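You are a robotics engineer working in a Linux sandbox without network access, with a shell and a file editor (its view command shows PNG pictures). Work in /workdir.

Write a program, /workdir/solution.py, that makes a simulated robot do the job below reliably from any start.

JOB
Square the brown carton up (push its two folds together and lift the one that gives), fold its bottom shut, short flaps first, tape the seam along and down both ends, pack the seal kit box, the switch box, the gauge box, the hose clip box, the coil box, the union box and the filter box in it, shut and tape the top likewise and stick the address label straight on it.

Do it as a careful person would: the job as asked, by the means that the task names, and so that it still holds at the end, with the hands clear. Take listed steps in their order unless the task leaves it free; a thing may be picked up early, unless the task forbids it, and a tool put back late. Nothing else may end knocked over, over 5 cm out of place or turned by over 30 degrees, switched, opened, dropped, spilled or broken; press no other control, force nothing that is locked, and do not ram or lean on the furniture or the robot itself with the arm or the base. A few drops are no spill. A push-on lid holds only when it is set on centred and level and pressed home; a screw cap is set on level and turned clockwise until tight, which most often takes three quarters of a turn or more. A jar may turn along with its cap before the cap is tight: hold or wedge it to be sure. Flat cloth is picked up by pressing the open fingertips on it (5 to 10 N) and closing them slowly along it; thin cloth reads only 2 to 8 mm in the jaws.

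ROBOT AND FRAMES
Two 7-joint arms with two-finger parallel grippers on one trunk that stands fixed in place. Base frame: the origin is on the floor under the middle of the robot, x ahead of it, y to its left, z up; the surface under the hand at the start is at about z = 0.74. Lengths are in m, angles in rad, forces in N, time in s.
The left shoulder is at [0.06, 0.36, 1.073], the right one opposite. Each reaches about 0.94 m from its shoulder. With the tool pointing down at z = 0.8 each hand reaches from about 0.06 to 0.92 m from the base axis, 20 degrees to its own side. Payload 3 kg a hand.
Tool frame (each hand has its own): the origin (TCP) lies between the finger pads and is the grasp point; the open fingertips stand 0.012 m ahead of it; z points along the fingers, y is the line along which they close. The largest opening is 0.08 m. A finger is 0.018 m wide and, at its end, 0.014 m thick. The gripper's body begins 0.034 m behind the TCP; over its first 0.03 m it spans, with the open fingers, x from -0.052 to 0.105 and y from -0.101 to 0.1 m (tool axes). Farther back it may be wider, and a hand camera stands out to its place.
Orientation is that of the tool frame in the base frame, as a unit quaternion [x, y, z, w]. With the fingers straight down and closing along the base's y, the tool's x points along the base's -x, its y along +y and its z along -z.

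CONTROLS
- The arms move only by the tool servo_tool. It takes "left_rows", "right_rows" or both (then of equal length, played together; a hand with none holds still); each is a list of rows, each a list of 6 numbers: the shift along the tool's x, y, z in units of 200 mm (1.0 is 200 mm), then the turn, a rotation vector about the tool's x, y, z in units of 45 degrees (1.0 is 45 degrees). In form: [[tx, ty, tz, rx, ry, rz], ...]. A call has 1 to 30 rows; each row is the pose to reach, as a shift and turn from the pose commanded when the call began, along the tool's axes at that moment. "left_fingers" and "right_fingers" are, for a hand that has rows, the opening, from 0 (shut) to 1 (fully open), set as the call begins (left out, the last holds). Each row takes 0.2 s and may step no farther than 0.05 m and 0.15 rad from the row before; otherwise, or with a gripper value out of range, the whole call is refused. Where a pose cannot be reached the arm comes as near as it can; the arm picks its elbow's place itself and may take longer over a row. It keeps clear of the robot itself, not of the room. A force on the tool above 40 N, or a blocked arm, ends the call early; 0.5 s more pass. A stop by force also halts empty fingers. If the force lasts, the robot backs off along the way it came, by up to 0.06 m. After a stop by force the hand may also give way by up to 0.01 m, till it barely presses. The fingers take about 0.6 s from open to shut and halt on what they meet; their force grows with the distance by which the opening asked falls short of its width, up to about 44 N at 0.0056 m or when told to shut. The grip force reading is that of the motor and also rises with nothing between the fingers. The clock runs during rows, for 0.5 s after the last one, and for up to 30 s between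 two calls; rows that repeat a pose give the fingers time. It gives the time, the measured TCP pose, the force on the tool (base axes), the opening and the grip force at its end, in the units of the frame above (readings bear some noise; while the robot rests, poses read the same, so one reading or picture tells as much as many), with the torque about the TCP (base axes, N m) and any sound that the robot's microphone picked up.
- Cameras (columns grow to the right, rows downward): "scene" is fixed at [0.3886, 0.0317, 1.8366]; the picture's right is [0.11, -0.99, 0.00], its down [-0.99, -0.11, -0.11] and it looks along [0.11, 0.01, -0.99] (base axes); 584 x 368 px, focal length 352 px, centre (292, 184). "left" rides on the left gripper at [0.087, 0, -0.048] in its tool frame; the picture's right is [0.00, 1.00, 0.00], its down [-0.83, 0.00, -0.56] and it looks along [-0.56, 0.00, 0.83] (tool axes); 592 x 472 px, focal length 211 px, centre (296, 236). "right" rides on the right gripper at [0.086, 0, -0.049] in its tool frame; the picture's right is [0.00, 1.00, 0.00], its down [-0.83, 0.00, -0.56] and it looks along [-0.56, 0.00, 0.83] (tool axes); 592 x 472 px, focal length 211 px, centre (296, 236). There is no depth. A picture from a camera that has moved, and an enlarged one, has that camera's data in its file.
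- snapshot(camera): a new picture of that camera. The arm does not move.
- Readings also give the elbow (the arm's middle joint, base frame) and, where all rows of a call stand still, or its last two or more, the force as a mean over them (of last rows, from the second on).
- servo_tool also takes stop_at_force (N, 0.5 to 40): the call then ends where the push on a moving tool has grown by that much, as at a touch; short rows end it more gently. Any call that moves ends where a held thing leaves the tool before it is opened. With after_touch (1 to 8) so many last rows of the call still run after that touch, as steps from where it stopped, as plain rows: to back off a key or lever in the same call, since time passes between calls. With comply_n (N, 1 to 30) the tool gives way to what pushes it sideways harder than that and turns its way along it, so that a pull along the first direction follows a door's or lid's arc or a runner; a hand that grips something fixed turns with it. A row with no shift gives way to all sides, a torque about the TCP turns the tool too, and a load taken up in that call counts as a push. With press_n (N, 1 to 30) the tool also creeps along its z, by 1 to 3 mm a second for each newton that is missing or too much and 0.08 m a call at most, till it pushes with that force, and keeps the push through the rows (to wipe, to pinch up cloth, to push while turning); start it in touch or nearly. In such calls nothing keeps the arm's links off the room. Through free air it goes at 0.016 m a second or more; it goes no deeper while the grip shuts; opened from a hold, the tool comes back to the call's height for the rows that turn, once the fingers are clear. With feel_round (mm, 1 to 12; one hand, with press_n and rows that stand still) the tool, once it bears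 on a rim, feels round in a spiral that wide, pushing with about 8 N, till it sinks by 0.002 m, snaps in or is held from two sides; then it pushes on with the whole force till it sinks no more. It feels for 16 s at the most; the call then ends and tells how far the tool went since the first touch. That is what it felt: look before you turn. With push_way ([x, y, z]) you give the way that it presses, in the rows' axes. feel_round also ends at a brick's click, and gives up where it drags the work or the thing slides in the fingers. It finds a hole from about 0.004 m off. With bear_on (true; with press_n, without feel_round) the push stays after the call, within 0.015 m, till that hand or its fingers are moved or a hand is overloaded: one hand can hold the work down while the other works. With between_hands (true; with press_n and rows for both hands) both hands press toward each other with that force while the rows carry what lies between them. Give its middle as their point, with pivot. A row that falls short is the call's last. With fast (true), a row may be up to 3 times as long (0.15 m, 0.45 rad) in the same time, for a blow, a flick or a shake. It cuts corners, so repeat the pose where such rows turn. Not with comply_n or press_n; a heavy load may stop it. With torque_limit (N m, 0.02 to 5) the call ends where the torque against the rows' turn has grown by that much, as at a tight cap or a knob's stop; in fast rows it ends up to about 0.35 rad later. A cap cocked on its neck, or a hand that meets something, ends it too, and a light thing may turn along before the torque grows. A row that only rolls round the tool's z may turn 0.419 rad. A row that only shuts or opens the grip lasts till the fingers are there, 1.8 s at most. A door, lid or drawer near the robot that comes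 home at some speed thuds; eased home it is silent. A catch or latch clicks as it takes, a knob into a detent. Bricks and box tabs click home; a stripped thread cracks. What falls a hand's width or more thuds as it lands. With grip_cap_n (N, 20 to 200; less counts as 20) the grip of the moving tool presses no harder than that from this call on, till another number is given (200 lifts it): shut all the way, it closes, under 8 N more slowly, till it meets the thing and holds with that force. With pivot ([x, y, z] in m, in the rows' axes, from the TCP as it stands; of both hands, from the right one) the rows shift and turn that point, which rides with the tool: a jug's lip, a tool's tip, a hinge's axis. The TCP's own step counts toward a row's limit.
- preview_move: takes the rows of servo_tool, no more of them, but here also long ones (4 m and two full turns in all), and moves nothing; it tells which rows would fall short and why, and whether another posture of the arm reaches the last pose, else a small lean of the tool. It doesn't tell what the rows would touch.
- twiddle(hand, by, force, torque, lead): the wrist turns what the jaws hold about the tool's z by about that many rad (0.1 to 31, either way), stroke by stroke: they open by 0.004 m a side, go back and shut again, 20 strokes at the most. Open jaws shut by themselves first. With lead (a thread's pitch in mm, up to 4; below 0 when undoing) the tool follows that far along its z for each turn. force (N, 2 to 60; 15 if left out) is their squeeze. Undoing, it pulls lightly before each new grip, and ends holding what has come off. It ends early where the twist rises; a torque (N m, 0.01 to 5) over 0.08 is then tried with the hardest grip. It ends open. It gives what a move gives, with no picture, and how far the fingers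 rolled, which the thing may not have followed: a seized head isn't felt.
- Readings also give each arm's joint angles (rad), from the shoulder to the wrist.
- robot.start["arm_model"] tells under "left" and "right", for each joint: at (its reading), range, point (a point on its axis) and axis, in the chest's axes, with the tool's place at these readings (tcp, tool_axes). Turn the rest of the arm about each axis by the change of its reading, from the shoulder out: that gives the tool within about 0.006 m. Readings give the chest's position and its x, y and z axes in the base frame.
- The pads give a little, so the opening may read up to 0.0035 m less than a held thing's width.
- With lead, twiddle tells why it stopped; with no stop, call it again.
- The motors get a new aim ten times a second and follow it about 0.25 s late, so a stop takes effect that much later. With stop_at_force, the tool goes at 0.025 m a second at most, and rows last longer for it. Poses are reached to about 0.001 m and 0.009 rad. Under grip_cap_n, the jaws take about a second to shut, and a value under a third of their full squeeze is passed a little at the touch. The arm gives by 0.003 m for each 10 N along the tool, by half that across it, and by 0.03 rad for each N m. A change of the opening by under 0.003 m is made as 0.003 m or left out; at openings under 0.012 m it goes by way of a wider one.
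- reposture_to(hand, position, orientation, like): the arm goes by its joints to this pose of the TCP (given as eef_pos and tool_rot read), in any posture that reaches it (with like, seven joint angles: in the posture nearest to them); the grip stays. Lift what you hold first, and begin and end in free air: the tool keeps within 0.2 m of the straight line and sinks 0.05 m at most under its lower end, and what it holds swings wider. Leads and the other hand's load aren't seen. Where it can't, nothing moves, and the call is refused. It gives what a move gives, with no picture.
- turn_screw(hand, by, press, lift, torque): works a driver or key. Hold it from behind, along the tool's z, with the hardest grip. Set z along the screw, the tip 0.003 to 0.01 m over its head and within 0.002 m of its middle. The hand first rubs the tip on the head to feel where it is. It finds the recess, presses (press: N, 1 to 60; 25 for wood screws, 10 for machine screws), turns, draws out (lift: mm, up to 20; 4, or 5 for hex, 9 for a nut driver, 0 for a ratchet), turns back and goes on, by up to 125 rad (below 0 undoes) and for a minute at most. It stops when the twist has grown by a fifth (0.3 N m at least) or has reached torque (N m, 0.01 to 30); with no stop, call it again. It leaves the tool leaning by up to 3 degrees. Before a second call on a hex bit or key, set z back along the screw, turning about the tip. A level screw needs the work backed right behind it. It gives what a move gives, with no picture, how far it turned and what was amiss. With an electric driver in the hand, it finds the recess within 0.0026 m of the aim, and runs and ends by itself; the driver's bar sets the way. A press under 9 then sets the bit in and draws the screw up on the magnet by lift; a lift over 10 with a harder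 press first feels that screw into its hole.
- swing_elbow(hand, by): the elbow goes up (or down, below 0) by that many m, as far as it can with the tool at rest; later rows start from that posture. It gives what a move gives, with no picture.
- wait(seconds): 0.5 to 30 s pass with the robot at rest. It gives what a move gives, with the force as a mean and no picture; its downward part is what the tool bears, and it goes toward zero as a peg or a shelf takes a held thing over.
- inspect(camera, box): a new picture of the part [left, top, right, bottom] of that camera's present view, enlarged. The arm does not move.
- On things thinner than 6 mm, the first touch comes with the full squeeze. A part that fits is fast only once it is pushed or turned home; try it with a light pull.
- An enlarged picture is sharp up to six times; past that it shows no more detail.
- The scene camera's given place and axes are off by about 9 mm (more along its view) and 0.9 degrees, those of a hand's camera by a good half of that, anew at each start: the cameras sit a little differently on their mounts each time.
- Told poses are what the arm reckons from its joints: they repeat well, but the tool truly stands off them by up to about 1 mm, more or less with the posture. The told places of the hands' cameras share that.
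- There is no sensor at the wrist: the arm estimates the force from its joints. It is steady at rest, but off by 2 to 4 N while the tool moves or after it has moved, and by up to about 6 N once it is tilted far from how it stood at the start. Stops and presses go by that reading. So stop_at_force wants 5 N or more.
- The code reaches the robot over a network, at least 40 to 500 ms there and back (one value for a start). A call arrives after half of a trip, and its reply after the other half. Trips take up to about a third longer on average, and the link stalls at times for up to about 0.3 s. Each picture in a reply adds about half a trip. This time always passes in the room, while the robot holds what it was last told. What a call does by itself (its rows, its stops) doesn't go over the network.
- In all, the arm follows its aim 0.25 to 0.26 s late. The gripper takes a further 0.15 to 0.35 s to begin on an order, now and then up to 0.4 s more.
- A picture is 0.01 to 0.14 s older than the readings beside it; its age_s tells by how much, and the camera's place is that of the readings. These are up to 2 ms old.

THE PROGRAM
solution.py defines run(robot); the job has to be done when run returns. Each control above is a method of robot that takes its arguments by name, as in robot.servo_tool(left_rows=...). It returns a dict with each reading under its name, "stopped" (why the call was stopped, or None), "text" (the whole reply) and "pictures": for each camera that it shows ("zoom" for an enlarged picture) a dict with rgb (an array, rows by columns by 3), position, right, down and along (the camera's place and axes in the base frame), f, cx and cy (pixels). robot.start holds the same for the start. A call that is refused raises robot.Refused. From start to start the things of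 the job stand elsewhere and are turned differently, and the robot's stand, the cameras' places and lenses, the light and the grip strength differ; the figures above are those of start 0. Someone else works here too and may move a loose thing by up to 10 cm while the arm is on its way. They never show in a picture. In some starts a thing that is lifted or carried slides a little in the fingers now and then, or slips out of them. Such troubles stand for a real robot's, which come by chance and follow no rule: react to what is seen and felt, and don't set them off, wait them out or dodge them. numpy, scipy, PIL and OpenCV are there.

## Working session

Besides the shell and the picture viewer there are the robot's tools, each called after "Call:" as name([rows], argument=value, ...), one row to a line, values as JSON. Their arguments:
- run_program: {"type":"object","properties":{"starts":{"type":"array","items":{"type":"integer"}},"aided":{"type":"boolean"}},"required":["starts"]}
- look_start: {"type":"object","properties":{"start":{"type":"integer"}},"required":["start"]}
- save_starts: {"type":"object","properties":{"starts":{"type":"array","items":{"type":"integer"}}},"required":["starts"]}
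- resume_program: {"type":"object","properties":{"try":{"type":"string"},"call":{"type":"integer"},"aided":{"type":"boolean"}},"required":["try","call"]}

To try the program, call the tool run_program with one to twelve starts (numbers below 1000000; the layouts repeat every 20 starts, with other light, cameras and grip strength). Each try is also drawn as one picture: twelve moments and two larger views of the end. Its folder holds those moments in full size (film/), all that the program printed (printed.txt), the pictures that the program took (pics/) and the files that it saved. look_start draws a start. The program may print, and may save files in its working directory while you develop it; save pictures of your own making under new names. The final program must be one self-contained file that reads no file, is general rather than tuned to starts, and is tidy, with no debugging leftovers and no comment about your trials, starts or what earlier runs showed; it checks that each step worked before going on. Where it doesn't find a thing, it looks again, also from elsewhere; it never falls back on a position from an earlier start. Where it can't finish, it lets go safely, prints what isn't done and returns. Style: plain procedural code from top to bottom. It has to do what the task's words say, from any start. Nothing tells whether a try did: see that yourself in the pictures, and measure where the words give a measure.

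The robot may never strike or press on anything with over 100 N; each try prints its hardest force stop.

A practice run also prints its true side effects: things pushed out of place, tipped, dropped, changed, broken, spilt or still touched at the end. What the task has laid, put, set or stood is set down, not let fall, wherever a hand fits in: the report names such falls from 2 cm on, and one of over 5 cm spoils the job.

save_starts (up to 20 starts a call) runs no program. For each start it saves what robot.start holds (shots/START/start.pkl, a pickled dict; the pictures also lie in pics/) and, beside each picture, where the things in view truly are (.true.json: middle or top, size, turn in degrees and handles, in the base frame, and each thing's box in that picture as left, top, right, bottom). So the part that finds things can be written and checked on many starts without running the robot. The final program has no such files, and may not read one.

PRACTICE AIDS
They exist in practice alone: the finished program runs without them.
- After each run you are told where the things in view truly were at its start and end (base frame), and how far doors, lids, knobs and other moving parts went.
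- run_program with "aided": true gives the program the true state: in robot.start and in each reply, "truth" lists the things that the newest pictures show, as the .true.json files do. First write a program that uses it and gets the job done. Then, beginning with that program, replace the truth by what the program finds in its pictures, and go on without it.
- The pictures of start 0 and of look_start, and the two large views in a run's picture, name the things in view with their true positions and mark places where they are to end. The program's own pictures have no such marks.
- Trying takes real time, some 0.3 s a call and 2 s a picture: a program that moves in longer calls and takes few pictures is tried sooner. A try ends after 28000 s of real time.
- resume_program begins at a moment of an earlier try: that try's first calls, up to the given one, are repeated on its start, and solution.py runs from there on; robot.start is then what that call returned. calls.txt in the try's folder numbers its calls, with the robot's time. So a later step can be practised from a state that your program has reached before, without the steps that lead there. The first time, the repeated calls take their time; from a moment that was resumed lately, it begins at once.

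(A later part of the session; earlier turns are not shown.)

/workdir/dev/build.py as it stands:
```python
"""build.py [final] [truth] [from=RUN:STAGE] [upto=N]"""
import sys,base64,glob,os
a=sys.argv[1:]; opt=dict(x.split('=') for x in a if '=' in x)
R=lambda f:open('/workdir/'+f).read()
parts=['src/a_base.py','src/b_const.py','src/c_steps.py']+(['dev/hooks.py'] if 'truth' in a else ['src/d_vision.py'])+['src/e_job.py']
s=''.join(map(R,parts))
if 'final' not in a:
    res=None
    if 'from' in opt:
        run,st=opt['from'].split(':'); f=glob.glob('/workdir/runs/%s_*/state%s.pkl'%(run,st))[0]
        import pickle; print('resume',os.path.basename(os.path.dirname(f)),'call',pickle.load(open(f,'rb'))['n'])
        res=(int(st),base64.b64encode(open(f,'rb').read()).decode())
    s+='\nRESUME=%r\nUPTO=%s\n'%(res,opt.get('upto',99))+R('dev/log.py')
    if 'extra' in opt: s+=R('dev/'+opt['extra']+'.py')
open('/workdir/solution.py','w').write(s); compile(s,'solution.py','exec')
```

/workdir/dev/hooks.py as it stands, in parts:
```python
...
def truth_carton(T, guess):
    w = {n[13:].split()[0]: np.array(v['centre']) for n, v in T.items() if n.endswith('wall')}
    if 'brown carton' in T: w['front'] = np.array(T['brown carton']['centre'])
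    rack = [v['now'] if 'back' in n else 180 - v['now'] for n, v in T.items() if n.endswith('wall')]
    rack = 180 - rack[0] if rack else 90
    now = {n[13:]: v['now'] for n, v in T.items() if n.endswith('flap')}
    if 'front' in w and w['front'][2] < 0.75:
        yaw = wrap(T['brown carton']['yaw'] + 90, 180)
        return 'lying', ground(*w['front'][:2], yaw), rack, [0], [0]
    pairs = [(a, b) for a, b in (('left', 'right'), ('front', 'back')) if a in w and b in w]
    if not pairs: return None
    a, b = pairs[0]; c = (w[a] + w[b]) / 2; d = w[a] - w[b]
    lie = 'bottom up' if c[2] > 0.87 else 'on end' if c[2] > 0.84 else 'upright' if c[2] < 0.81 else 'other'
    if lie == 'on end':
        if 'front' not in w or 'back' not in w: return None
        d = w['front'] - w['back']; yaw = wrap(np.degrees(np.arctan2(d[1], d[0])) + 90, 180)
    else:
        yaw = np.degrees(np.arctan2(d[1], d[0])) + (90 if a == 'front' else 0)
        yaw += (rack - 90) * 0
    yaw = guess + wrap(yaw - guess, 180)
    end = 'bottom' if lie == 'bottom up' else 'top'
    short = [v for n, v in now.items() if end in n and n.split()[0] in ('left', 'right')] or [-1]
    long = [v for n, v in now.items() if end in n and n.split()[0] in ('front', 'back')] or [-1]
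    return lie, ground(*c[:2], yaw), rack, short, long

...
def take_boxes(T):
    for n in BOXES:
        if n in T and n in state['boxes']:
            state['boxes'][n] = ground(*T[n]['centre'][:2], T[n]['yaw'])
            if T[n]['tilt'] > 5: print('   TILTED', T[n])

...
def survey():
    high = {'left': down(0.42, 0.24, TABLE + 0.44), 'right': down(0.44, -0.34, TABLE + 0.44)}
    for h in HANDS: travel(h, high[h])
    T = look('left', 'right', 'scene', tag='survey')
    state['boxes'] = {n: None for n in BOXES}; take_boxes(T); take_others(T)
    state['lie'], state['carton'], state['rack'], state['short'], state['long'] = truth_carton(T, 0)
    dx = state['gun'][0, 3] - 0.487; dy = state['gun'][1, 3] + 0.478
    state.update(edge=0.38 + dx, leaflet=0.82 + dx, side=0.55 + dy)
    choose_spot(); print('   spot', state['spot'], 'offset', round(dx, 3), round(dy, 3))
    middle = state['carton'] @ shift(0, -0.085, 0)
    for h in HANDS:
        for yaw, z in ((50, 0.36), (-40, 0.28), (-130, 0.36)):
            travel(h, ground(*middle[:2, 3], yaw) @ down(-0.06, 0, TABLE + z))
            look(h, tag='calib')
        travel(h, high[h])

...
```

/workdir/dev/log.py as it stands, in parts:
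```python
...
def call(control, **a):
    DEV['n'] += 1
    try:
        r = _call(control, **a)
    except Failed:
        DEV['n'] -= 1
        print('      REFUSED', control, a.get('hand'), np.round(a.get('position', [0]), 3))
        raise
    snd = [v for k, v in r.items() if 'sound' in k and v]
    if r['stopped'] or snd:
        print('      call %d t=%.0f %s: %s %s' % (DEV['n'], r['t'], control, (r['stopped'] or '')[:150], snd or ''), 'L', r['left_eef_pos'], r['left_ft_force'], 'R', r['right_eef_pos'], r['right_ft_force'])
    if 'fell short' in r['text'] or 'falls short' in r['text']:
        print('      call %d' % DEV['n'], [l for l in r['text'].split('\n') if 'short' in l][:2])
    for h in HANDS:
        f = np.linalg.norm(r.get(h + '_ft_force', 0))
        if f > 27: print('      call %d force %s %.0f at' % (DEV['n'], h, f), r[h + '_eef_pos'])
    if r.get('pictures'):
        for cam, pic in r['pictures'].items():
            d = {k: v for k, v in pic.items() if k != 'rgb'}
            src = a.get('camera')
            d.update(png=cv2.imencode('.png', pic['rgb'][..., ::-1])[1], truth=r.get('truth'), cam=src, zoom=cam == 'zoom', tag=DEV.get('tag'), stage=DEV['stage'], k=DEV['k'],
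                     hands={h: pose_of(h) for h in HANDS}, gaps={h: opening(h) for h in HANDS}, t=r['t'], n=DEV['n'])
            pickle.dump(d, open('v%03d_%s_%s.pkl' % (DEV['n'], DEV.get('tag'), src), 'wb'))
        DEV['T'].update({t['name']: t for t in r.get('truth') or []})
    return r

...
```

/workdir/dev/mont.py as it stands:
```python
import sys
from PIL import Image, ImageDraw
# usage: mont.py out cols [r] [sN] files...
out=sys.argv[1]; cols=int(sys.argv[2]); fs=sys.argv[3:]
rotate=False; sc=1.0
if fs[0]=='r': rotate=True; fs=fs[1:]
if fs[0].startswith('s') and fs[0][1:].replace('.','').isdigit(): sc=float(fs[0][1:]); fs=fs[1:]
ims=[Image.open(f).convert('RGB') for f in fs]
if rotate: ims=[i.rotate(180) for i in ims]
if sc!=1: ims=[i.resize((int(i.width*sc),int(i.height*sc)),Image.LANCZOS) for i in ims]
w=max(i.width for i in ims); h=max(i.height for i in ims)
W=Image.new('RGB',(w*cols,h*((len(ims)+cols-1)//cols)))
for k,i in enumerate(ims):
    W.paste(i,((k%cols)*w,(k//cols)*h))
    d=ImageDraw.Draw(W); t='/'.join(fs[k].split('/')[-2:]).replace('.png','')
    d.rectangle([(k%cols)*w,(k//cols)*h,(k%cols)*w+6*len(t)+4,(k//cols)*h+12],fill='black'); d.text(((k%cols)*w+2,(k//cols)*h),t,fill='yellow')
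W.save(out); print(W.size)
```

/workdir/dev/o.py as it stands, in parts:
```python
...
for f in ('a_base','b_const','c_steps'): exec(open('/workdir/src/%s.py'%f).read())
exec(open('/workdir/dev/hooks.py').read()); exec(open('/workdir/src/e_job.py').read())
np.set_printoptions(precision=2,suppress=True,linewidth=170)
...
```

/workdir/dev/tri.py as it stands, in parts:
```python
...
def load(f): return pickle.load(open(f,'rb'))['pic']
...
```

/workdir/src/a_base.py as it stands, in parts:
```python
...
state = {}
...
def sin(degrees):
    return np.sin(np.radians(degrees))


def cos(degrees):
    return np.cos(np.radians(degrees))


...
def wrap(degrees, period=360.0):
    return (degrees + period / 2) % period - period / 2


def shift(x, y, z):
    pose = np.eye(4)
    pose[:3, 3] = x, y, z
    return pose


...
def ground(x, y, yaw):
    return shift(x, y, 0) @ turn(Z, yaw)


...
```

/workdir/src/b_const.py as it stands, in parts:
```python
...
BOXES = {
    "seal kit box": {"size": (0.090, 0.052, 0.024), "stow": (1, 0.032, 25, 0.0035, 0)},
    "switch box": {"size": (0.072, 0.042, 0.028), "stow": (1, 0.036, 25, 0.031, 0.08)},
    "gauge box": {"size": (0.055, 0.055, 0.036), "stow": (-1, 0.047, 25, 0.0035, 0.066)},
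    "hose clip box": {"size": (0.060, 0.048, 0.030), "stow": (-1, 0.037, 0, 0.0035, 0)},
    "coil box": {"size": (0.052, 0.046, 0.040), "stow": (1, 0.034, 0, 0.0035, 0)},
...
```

Call:
run_program(starts=[6], aided=true)

```text
start 6: the program crashed; ended at 4 s after 3 calls; force stops 0; side effects: none; picture: runs/063_start6/film.png
truly, at the start (base frame, m): brown carton middle [0.56, -0.015, 0.742], turned -90.0 degrees; seal kit box middle [0.486, 0.382, 0.752], turned 154.0 degrees; brown carton inside top [0.515, -0.015, 0.828], turned -90.0 degrees; switch box middle [0.606, 0.164, 0.754], turned -69.0 degrees; gauge box middle [0.777, 0.327, 0.758], turned 170.0 degrees; hose clip box middle [0.631, 0.281, 0.755], turned 81.0 degrees; coil box middle [0.767, 0.029, 0.76], turned 60.0 degrees; union box middle [0.738, 0.112, 0.753], turned 97.0 degrees; filter box middle [0.439, 0.289, 0.759], turned 90.0 degrees; address label middle [0.79, -0.3, 0.815], turned -90.0 degrees; brown carton back top flap middle [0.654, -0.185, 0.752], turned to 0.0 degrees (shut 90.0, open 0.0); brown carton back wall middle [0.56, -0.185, 0.752], turned to 178.0 degrees (shut 90.0, open 0.0); brown carton back bottom flap middle [0.466, -0.185, 0.752], turned to 0.0 degrees (shut 90.0, open 0.0); label feeder middle [0.816, -0.3, 0.777], turned -90.0 degrees; blue tape gun middle [0.579, -0.453, 0.769], turned 5.0 degrees; brown carton front top flap middle [0.654, -0.015, 0.742], turned to 0.0 degrees (shut 90.0, open 0.0)
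truly, at the end (base frame, m): seal kit box middle [0.486, 0.382, 0.752], turned 154.0 degrees; brown carton inside top [0.515, -0.015, 0.828], turned -90.0 degrees; switch box middle [0.606, 0.164, 0.754], turned -69.0 degrees; gauge box middle [0.777, 0.327, 0.758], turned 170.0 degrees; hose clip box middle [0.631, 0.281, 0.755], turned 81.0 degrees; coil box middle [0.767, 0.029, 0.76], turned 60.0 degrees; union box middle [0.738, 0.112, 0.753], turned 97.0 degrees; filter box middle [0.439, 0.289, 0.759], turned 90.0 degrees; address label middle [0.79, -0.3, 0.815], turned -90.0 degrees
truly, parts that move: brown carton back top flap turns from 90 (shut) to 0 (open) degrees: 0 at the start, 0 to 0 on the way, 0 at the end; brown carton back wall turns from 90 (shut) to 0 (open) degrees: 178 at the start, 178 to 178 on the way, 178 at the end; brown carton back bottom flap turns from 90 (shut) to 0 (open) degrees: 0 at the start, 0 to 0 on the way, 0 at the end; brown carton front top flap turns from 90 (shut) to 0 (open) degrees: 0 at the start, 0 to 0 on the way, 0 at the end
== stage 0 looking the table over: call 0 t=0
Traceback (most recent call last):
  File "solution.py", line 1157, in run
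    try: _run(robot)
         ~~~~^^^^^^^
  File "solution.py", line 1095, in run
    stage()
    ~~~~~^^
  File "solution.py", line 1143, in stage
    fn()
    ~~^^
  File "solution.py", line 738, in survey
    T = look('left', 'right', 'scene', tag='survey')
  File "solution.py", line 683, in look
    for c in cams: call('snapshot', camera=c)
                   ~~~~^^^^^^^^^^^^^^^^^^^^^^
  File "solution.py", line 1131, in call
    hands={h: pose_of(h) for h in HANDS}, gaps={h: opening(h) for h in HANDS}, t=r['t'], n=DEV['n'])
                                                                                 ~^^^^^
KeyError: 't'
```

```bash
cd /workdir; sed -i "s/t=r\['t'\], n=DEV/t=state['reply']['t'], n=DEV/; s/if r\['stopped'\] or snd/if r.get('stopped') or snd/" dev/log.py; python3 dev/build.py truth
```

```text
(no output)
```

Call:
run_program(starts=[6], aided=true)

```text
start 6: the program crashed; ended at 4 s after 5 calls; force stops 0; side effects: none; picture: runs/064_start6/film.png
truly, at the start (base frame, m): brown carton middle [0.56, -0.015, 0.742], turned -90.0 degrees; seal kit box middle [0.486, 0.382, 0.752], turned 154.0 degrees; brown carton inside top [0.515, -0.015, 0.828], turned -90.0 degrees; switch box middle [0.606, 0.164, 0.754], turned -69.0 degrees; gauge box middle [0.777, 0.327, 0.758], turned 170.0 degrees; hose clip box middle [0.631, 0.281, 0.755], turned 81.0 degrees; coil box middle [0.767, 0.029, 0.76], turned 60.0 degrees; union box middle [0.738, 0.112, 0.753], turned 97.0 degrees; filter box middle [0.439, 0.289, 0.759], turned 90.0 degrees; address label middle [0.79, -0.3, 0.815], turned -90.0 degrees; brown carton back top flap middle [0.654, -0.185, 0.752], turned to 0.0 degrees (shut 90.0, open 0.0);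 brown carton back wall middle [0.56, -0.185, 0.752], turned to 178.0 degrees (shut 90.0, open 0.0); brown carton back bottom flap middle [0.466, -0.185, 0.752], turned to 0.0 degrees (shut 90.0, open 0.0); label feeder middle [0.816, -0.3, 0.777], turned -90.0 degrees; blue tape gun middle [0.579, -0.453, 0.769], turned 5.0 degrees; brown carton front top flap middle [0.654, -0.015, 0.742], turned to 0.0 degrees (shut 90.0, open 0.0)
truly, at the end (base frame, m): seal kit box middle [0.486, 0.382, 0.752], turned 154.0 degrees; brown carton inside top [0.515, -0.015, 0.828], turned -90.0 degrees; switch box middle [0.606, 0.164, 0.754], turned -69.0 degrees; gauge box middle [0.777, 0.327, 0.758], turned 170.0 degrees; hose clip box middle [0.631, 0.281, 0.755], turned 81.0 degrees; coil box middle [0.767, 0.029, 0.76], turned 60.0 degrees; union box middle [0.738, 0.112, 0.753], turned 97.0 degrees; filter box middle [0.439, 0.289, 0.759], turned 90.0 degrees; address label middle [0.79, -0.3, 0.815], turned -90.0 degrees
truly, parts that move: brown carton back top flap turns from 90 (shut) to 0 (open) degrees: 0 at the start, 0 to 0 on the way, 0 at the end; brown carton back wall turns from 90 (shut) to 0 (open) degrees: 178 at the start, 178 to 178 on the way, 178 at the end; brown carton back bottom flap turns from 90 (shut) to 0 (open) degrees: 0 at the start, 0 to 0 on the way, 0 at the end; brown carton front top flap turns from 90 (shut) to 0 (open) degrees: 0 at the start, 0 to 0 on the way, 0 at the end
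== stage 0 looking the table over: call 0 t=0
Traceback (most recent call last):
  File "solution.py", line 1157, in run
    try: _run(robot)
         ~~~~^^^^^^^
  File "solution.py", line 1095, in run
    stage()
    ~~~~~^^
  File "solution.py", line 1143, in stage
    fn()
    ~~^^
  File "solution.py", line 740, in survey
    state['lie'], state['carton'], state['rack'], state['short'], state['long'] = truth_carton(T, 0)
    ^^^^^^^^^^^^^^^^^^^^^^^^^^^^^^^^^^^^^^^^^^^^^^^^^^^^^^^^^^^^^^^^^^^^^^^^^^^
TypeError: cannot unpack non-iterable NoneType object
```

```bash
cd /workdir; python3 - <<'EOF'
s=open('dev/hooks.py').read()
s=s.replace('''    if 'front' in w and w['front'][2] < 0.75:
        yaw = wrap(T['brown carton']['yaw'] + 90, 180)
        return 'lying', ground(*w['front'][:2], yaw), rack, [0], [0]
''','''    if 'back' in w:
        ax = T['brown carton back wall']['axis']
        if abs(ax[2]) < 0.3 and abs(w['back'][2] - 0.745 - 0.17 * sin(rack)) < 0.012:
            yaw = wrap(np.degrees(np.arctan2(ax[1], ax[0])), 180)
            return 'lying', ground(*w['back'][:2], yaw) @ shift(0, 0.17 * cos(rack), 0), rack, [0], [0]
''')
open('dev/hooks.py','w').write(s)
EOF
python3 dev/build.py truth; cat > tmp/t.py <<'EOF'
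exec(open('/workdir/dev/o.py').read())
import cv2
T={}
for f in sorted(glob.glob('/workdir/runs/064_start6/v*.pkl')):
    d=pickle.load(open(f,'rb')); T.update({t['name']:t for t in d['truth']}); print(f,[t['name'] for t in d['truth'] if 'carton' in t['name']])
    cv2.imwrite('/tmp/'+d['cam']+'.png',cv2.imdecode(d['png'],1))
print(truth_carton(T,0))
EOF
python3 tmp/t.py; python3 dev/mont.py /tmp/m.png 2 /tmp/left.png /tmp/right.png
```

```text
/workdir/runs/064_start6/v003_survey_left.pkl ['brown carton inside']
/workdir/runs/064_start6/v004_survey_right.pkl ['brown carton inside']
/workdir/runs/064_start6/v005_survey_scene.pkl ['brown carton inside']
None
(1184, 472)
```

View /tmp/m.png

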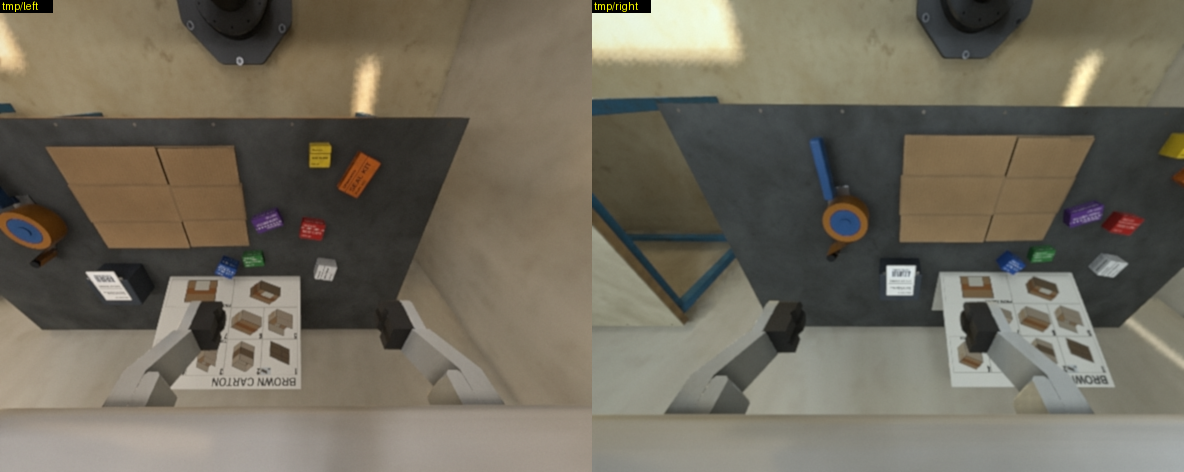

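```bash
cd /workdir; python3 - <<'EOF'
s=open('dev/hooks.py').read()
s=s.replace('''    pairs = [(a, b) for a, b in (('left', 'right')''','''    i = T.get('brown carton inside')
    if i and abs(i['top'][2] - 0.828) < 0.003 and 'back' not in w and len(w) < 2:
        return 'lying', ground(*i['top'][:2], wrap(i['yaw'] + 90, 180)) @ shift(0.045, 0, 0), 2, [0], [0]
    pairs = [(a, b) for a, b in (('left', 'right')''')
s=s.replace("    state['boxes'] = {n: None for n in BOXES}; take_boxes(T)","    T = {**{t['name']: t for t in state['robot'].start['truth']}, **T}\n    state['boxes'] = {n: None for n in BOXES}; take_boxes(T)")
open('dev/hooks.py','w').write(s)
EOF
python3 dev/build.py truth; python3 tmp/t.py | tail -5
```

```text
/workdir/runs/064_start6/v005_survey_scene.pkl ['brown carton inside']
('lying', array([[ 1.  ,  0.  ,  0.  ,  0.56],
       [ 0.  ,  1.  ,  0.  , -0.01],
       [ 0.  ,  0.  ,  1.  ,  0.  ],
       [ 0.  ,  0.  ,  0.  ,  1.  ]]), 2, [0], [0])
```

Call:
run_program(starts=[6], aided=true)

```text
start 6: the program ran to its end; ended at 945 s after 450 calls; force stops 0; side effects: pk gun on the floor; picture: runs/065_start6/film.png
truly, at the start (base frame, m): brown carton middle [0.56, -0.015, 0.742], turned -90.0 degrees; seal kit box middle [0.486, 0.382, 0.752], turned 154.0 degrees; brown carton inside top [0.515, -0.015, 0.828], turned -90.0 degrees; switch box middle [0.606, 0.164, 0.754], turned -69.0 degrees; gauge box middle [0.777, 0.327, 0.758], turned 170.0 degrees; hose clip box middle [0.631, 0.281, 0.755], turned 81.0 degrees; coil box middle [0.767, 0.029, 0.76], turned 60.0 degrees; union box middle [0.738, 0.112, 0.753], turned 97.0 degrees; filter box middle [0.439, 0.289, 0.759], turned 90.0 degrees; address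 label middle [0.79, -0.3, 0.815], turned -90.0 degrees; brown carton back top flap middle [0.654, -0.185, 0.752], turned to 0.0 degrees (shut 90.0, open 0.0); brown carton back wall middle [0.56, -0.185, 0.752], turned to 178.0 degrees (shut 90.0, open 0.0); brown carton back bottom flap middle [0.466, -0.185, 0.752], turned to 0.0 degrees (shut 90.0, open 0.0); label feeder middle [0.816, -0.3, 0.777], turned -90.0 degrees; blue tape gun middle [0.579, -0.453, 0.769], turned 5.0 degrees; brown carton front top flap middle [0.654, -0.015, 0.742], turned to 0.0 degrees (shut 90.0, open 0.0)
truly, at the end (base frame, m): brown carton middle [0.546, -0.145, 0.792], turned -147.0 degrees; gauge box middle [0.536, 0.015, 0.765], turned -45.0 degrees; union box middle [0.514, -0.099, 0.796], turned 124.0 degrees; filter box middle [0.477, -0.044, 0.792], turned -145.0 degrees; address label middle [0.79, -0.3, 0.815], turned -90.0 degrees; brown carton back top flap middle [0.466, -0.03, 0.869], turned to 52.6 degrees (shut 90.0, open 0.0); brown carton left top flap middle [0.563, -0.031, 0.84], turned to 88.5 degrees (shut 90.0, open 0.0); brown carton back wall middle [0.447, -0.002, 0.792], turned to 91.4 degrees (shut 90.0, open 0.0); brown carton front top flap middle [0.527, -0.116, 0.869], turned to 52.8 degrees (shut 90.0, open 0.0); brown carton right top flap middle [0.43, -0.115, 0.84], turned to 88.5 degrees (shut 90.0, open 0.0)
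truly, parts that move: brown carton back top flap turns from 90 (shut) to 0 (open) degrees: 0 at the start, 0 to 90.3 on the way, 52.6 at the end; brown carton back wall turns from 90 (shut) to 0 (open) degrees: 178 at the start, 45.1 to 178 on the way, 91.4 at the end; brown carton back bottom flap turns from 90 (shut) to 0 (open) degrees: 0 at the start, 0 to 90.3 on the way, 90 at the end; brown carton front top flap turns from 90 (shut) to 0 (open) degrees: 0 at the start, -0.2 to 90.3 on the way, 52.8 at the end; brown carton front bottom flap turns from 90 (shut) to 0 (open) degrees: 0 at the start, 0 to 90.3 on the way, 90 at the end; brown carton left wall turns from 90 (shut) to 0 (open) degrees: 2 at the start, 2 to 90.1 on the way, 88.5 at the end; brown carton left bottom flap turns from 90 (shut) to 0 (open) degrees: 0 at the start, 0 to 148.9 on the way, 89.7 at the end; brown carton left top flap turns from 90 (shut) to 0 (open) degrees: 0 at the start, 0 to 107.3 on the way, 88.5 at the end
hile trying to pack the hose clip box: stopped in row 5 (left hand): the held thing left the tool; the commanded pose is now the measured one.
   hose clip box at [-0.019  0.446  0.755] yaw -80 tilt 0 carton [ 0.5   -0.146] -19.5 t=537
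   hose clip box at [-0.002 -0.036  0.758] yaw 89 tilt 0 carton [ 0.5   -0.146] -19.5 t=566
   coil box at [0.    0.035 0.764] yaw -90 tilt 0 carton [ 0.5   -0.146] -19.5 t=591
      call 288 t=606 servo_tool: stopped in row 5 (left hand): the held thing left the tool; the commanded pose is now the measured one  L [0.7364, 0.119, 0.8601] [0.8, -1.3, 1.2] R [0.4104, -0.4177, 1.16] [1.8, 1.0, 1.3]
While trying to pack the union box: stopped in row 5 (left hand): the held thing left the tool; the commanded pose is now the measured one.
   union box at [0.137 0.322 0.753] yaw -64 tilt 0 carton [ 0.5   -0.146] -19.5 t=614
   union box at [0.    0.032 0.797] yaw 89 tilt 0 carton [ 0.5   -0.146] -19.5 t=642
   filter box at [ 0.    -0.035  0.792] yaw 2 tilt 0 carton [ 0.5   -0.146] -20.7 t=668
== stage 8 folding the top shut: call 327 t=668
   seen upright [ 0.5   -0.068] yaw -88.4 rack 88.6 short [0.1, 0.0] long [0.0, 0.4] t=687
   seen upright [ 0.5   -0.068] yaw -89.8 rack 88.6 short [64.3, 63.9] long [0.0, 0.4] t=723
   seen upright [ 0.497 -0.071] yaw 30.9 rack 88.6 short [64.2, 63.8] long [0.0, -0.2] t=742
   seen upright [ 0.498 -0.074] yaw 35.2 rack 88.5 short [88.5, 88.5] long [52.0, 52.9] t=801
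== stage 9 taping the top: call 380 t=801
      call 391 t=822 servo_tool: stopped in row 4 (right hand): the held thing left the tool; the commanded pose is now the measured one  L [0.434, -0.1224, 0.861] [-2.0, 1.0, 7.7] R [0.5645, -0.3832, 1.1266] [0.2, 1.4, 0.7]
While trying to tape the top: stopped in row 4 (right hand): the held thing left the tool; the commanded pose is now the measured one.
   seen upright [ 0.498 -0.074] yaw 35.3 rack 88.5 short [88.5, 88.5] long [52.5, 52.9] t=832
   seen upright [ 0.497 -0.073] yaw 34.7 rack 88.6 short [88.5, 88.5] long [52.6, 52.8] t=911
While trying to tape the top: the fingers did not close on the tape gun's handle.
   seen upright [ 0.497 -0.073] yaw 34.7 rack 88.6 short [88.5, 88.5] long [52.6, 52.8] t=928
While trying to tape the top: the fingers did not close on the tape gun's handle.
   seen upright [ 0.497 -0.073] yaw 34.7 rack 88.6 short [88.5, 88.5] long [52.6, 52.8] t=945
Stopped: could not tape the top. Not done: taping the top, sticking the label on.
== end: call 450 t=945
```

```bash
cd /workdir; cut -c1-260 runs/065_start6/printed.txt | head -50
```

```text
== stage 0 looking the table over: call 0 t=0
   spot (0.5, -0.14799999999999996) offset 0.0 0.0
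== stage 1 making room: call 19 t=37
== stage 2 squaring the carton up: call 19 t=37
   seen lying [ 0.499 -0.151] yaw -0.6 rack 88.6 short [0] long [0] t=98
== stage 3 standing it bottom up: call 39 t=98
   seen bottom up [ 0.5   -0.147] yaw 90.2 rack 89.4 short [-0.0, 0.0] long [0.1, 0.0] t=125
== stage 4 folding the bottom shut: call 54 t=125
   seen bottom up [ 0.502 -0.147] yaw 90.5 rack 89.2 short [60.6, 61.6] long [0.1, 0.0] t=149
   seen bottom up [ 0.501 -0.146] yaw 30.4 rack 90.1 short [61.5, 60.5] long [0.1, 0.0] t=168
   seen bottom up [ 0.502 -0.146] yaw 29.4 rack 88.5 short [89.5, 90.4] long [51.8, 51.4] t=232
== stage 5 taping the bottom: call 95 t=232
      call 121 t=318 servo_tool: stopped in row 9 (right hand): the force on the tool changed by as much as was asked; the commanded pose now lies on the row's line, as far along as t  L [0.4108, 0.1217, 1.1597] [-0.6, 0.7, -2.2] R [0.544, -0.4736, 0.7671] [0.
   seen bottom up [ 0.503 -0.144] yaw 30.1 rack 88.5 short [90.0, 90.4] long [90.3, 90.1] t=324
== stage 6 turning the carton over: call 127 t=324
   seen bottom up [ 0.501 -0.147] yaw -0.7 rack 88.5 short [90.0, 90.3] long [90.2, 90.1] t=352
   seen on end [ 0.502 -0.147] yaw -0.3 rack 88.5 short [0.0] long [0.4, 0.3] t=380
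   seen upright [ 0.5   -0.146] yaw -19.5 rack 88.6 short [0.1, 0.0] long [0.3, 0.4] t=408
== stage 7 packing the boxes: call 172 t=408
   seal kit box at [-0.044  0.034  0.759] yaw -89 tilt 0 carton [ 0.5   -0.146] -19.5 t=437
   switch box at [-0.093  0.035  0.785] yaw 88 tilt 0 carton [ 0.5   -0.146] -19.5 t=478
   gauge box at [-0.082 -0.05   0.765] yaw -80 tilt 0 carton [ 0.5   -0.146] -19.5 t=517
      call 241 t=530 servo_tool: stopped in row 5 (left hand): the held thing left the tool; the commanded pose is now the measured one  L [0.6288, 0.2718, 0.8369] [-0.5, -0.9, -0.4] R [0.4105, -0.4177, 1.16] [-0.6, 1.2, 1.5]
While trying to pack the hose clip box: stopped in row 5 (left hand): the held thing left the tool; the commanded pose is now the measured one.
   hose clip box at [-0.019  0.446  0.755] yaw -80 tilt 0 carton [ 0.5   -0.146] -19.5 t=537
   hose clip box at [-0.002 -0.036  0.758] yaw 89 tilt 0 carton [ 0.5   -0.146] -19.5 t=566
   coil box at [0.    0.035 0.764] yaw -90 tilt 0 carton [ 0.5   -0.146] -19.5 t=591
      call 288 t=606 servo_tool: stopped in row 5 (left hand): the held thing left the tool; the commanded pose is now the measured one  L [0.7364, 0.119, 0.8601] [0.8, -1.3, 1.2] R [0.4104, -0.4177, 1.16] [1.8, 1.0, 1.3]
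While trying to pack the union box: stopped in row 5 (left hand): the held thing left the tool; the commanded pose is now the measured one.
   union box at [0.137 0.322 0.753] yaw -64 tilt 0 carton [ 0.5   -0.146] -19.5 t=614
   union box at [0.    0.032 0.797] yaw 89 tilt 0 carton [ 0.5   -0.146] -19.5 t=642
   filter box at [ 0.    -0.035  0.792] yaw 2 tilt 0 carton [ 0.5   -0.146] -20.7 t=668
== stage 8 folding the top shut: call 327 t=668
   seen upright [ 0.5   -0.068] yaw -88.4 rack 88.6 short [0.1, 0.0] long [0.0, 0.4] t=687
   seen upright [ 0.5   -0.068] yaw -89.8 rack 88.6 short [64.3, 63.9] long [0.0, 0.4] t=723
   seen upright [ 0.497 -0.071] yaw 30.9 rack 88.6 short [64.2, 63.8] long [0.0, -0.2] t=742
   seen upright [ 0.498 -0.074] yaw 35.2 rack 88.5 short [88.5, 88.5] long [52.0, 52.9] t=801
== stage 9 taping the top: call 380 t=801
      call 391 t=822 servo_tool: stopped in row 4 (right hand): the held thing left the tool; the commanded pose is now the measured one  L [0.434, -0.1224, 0.861] [-2.0, 1.0, 7.7] R [0.5645, -0.3832, 1.1266] [0.2, 1.4, 0.7]
While trying to tape the top: stopped in row 4 (right hand): the held thing left the tool; the commanded pose is now the measured one.
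   seen upright [ 0.498 -0.074] yaw 35.3 rack 88.5 short [88.5, 88.5] long [52.5, 52.9] t=832
   seen upright [ 0.497 -0.073] yaw 34.7 rack 88.6 short [88.5, 88.5] long [52.6, 52.8] t=911
While trying to tape the top: the fingers did not close on the tape gun's handle.
   seen upright [ 0.497 -0.073] yaw 34.7 rack 88.6 short [88.5, 88.5] long [52.6, 52.8] t=928
While trying to tape the top: the fingers did not close on the tape gun's handle.
   seen upright [ 0.497 -0.073] yaw 34.7 rack 88.6 short [88.5, 88.5] long [52.6, 52.8] t=945
Stopped: could not tape the top. Not done: taping the top, sticking the label on.
== end: call 450 t=945
```

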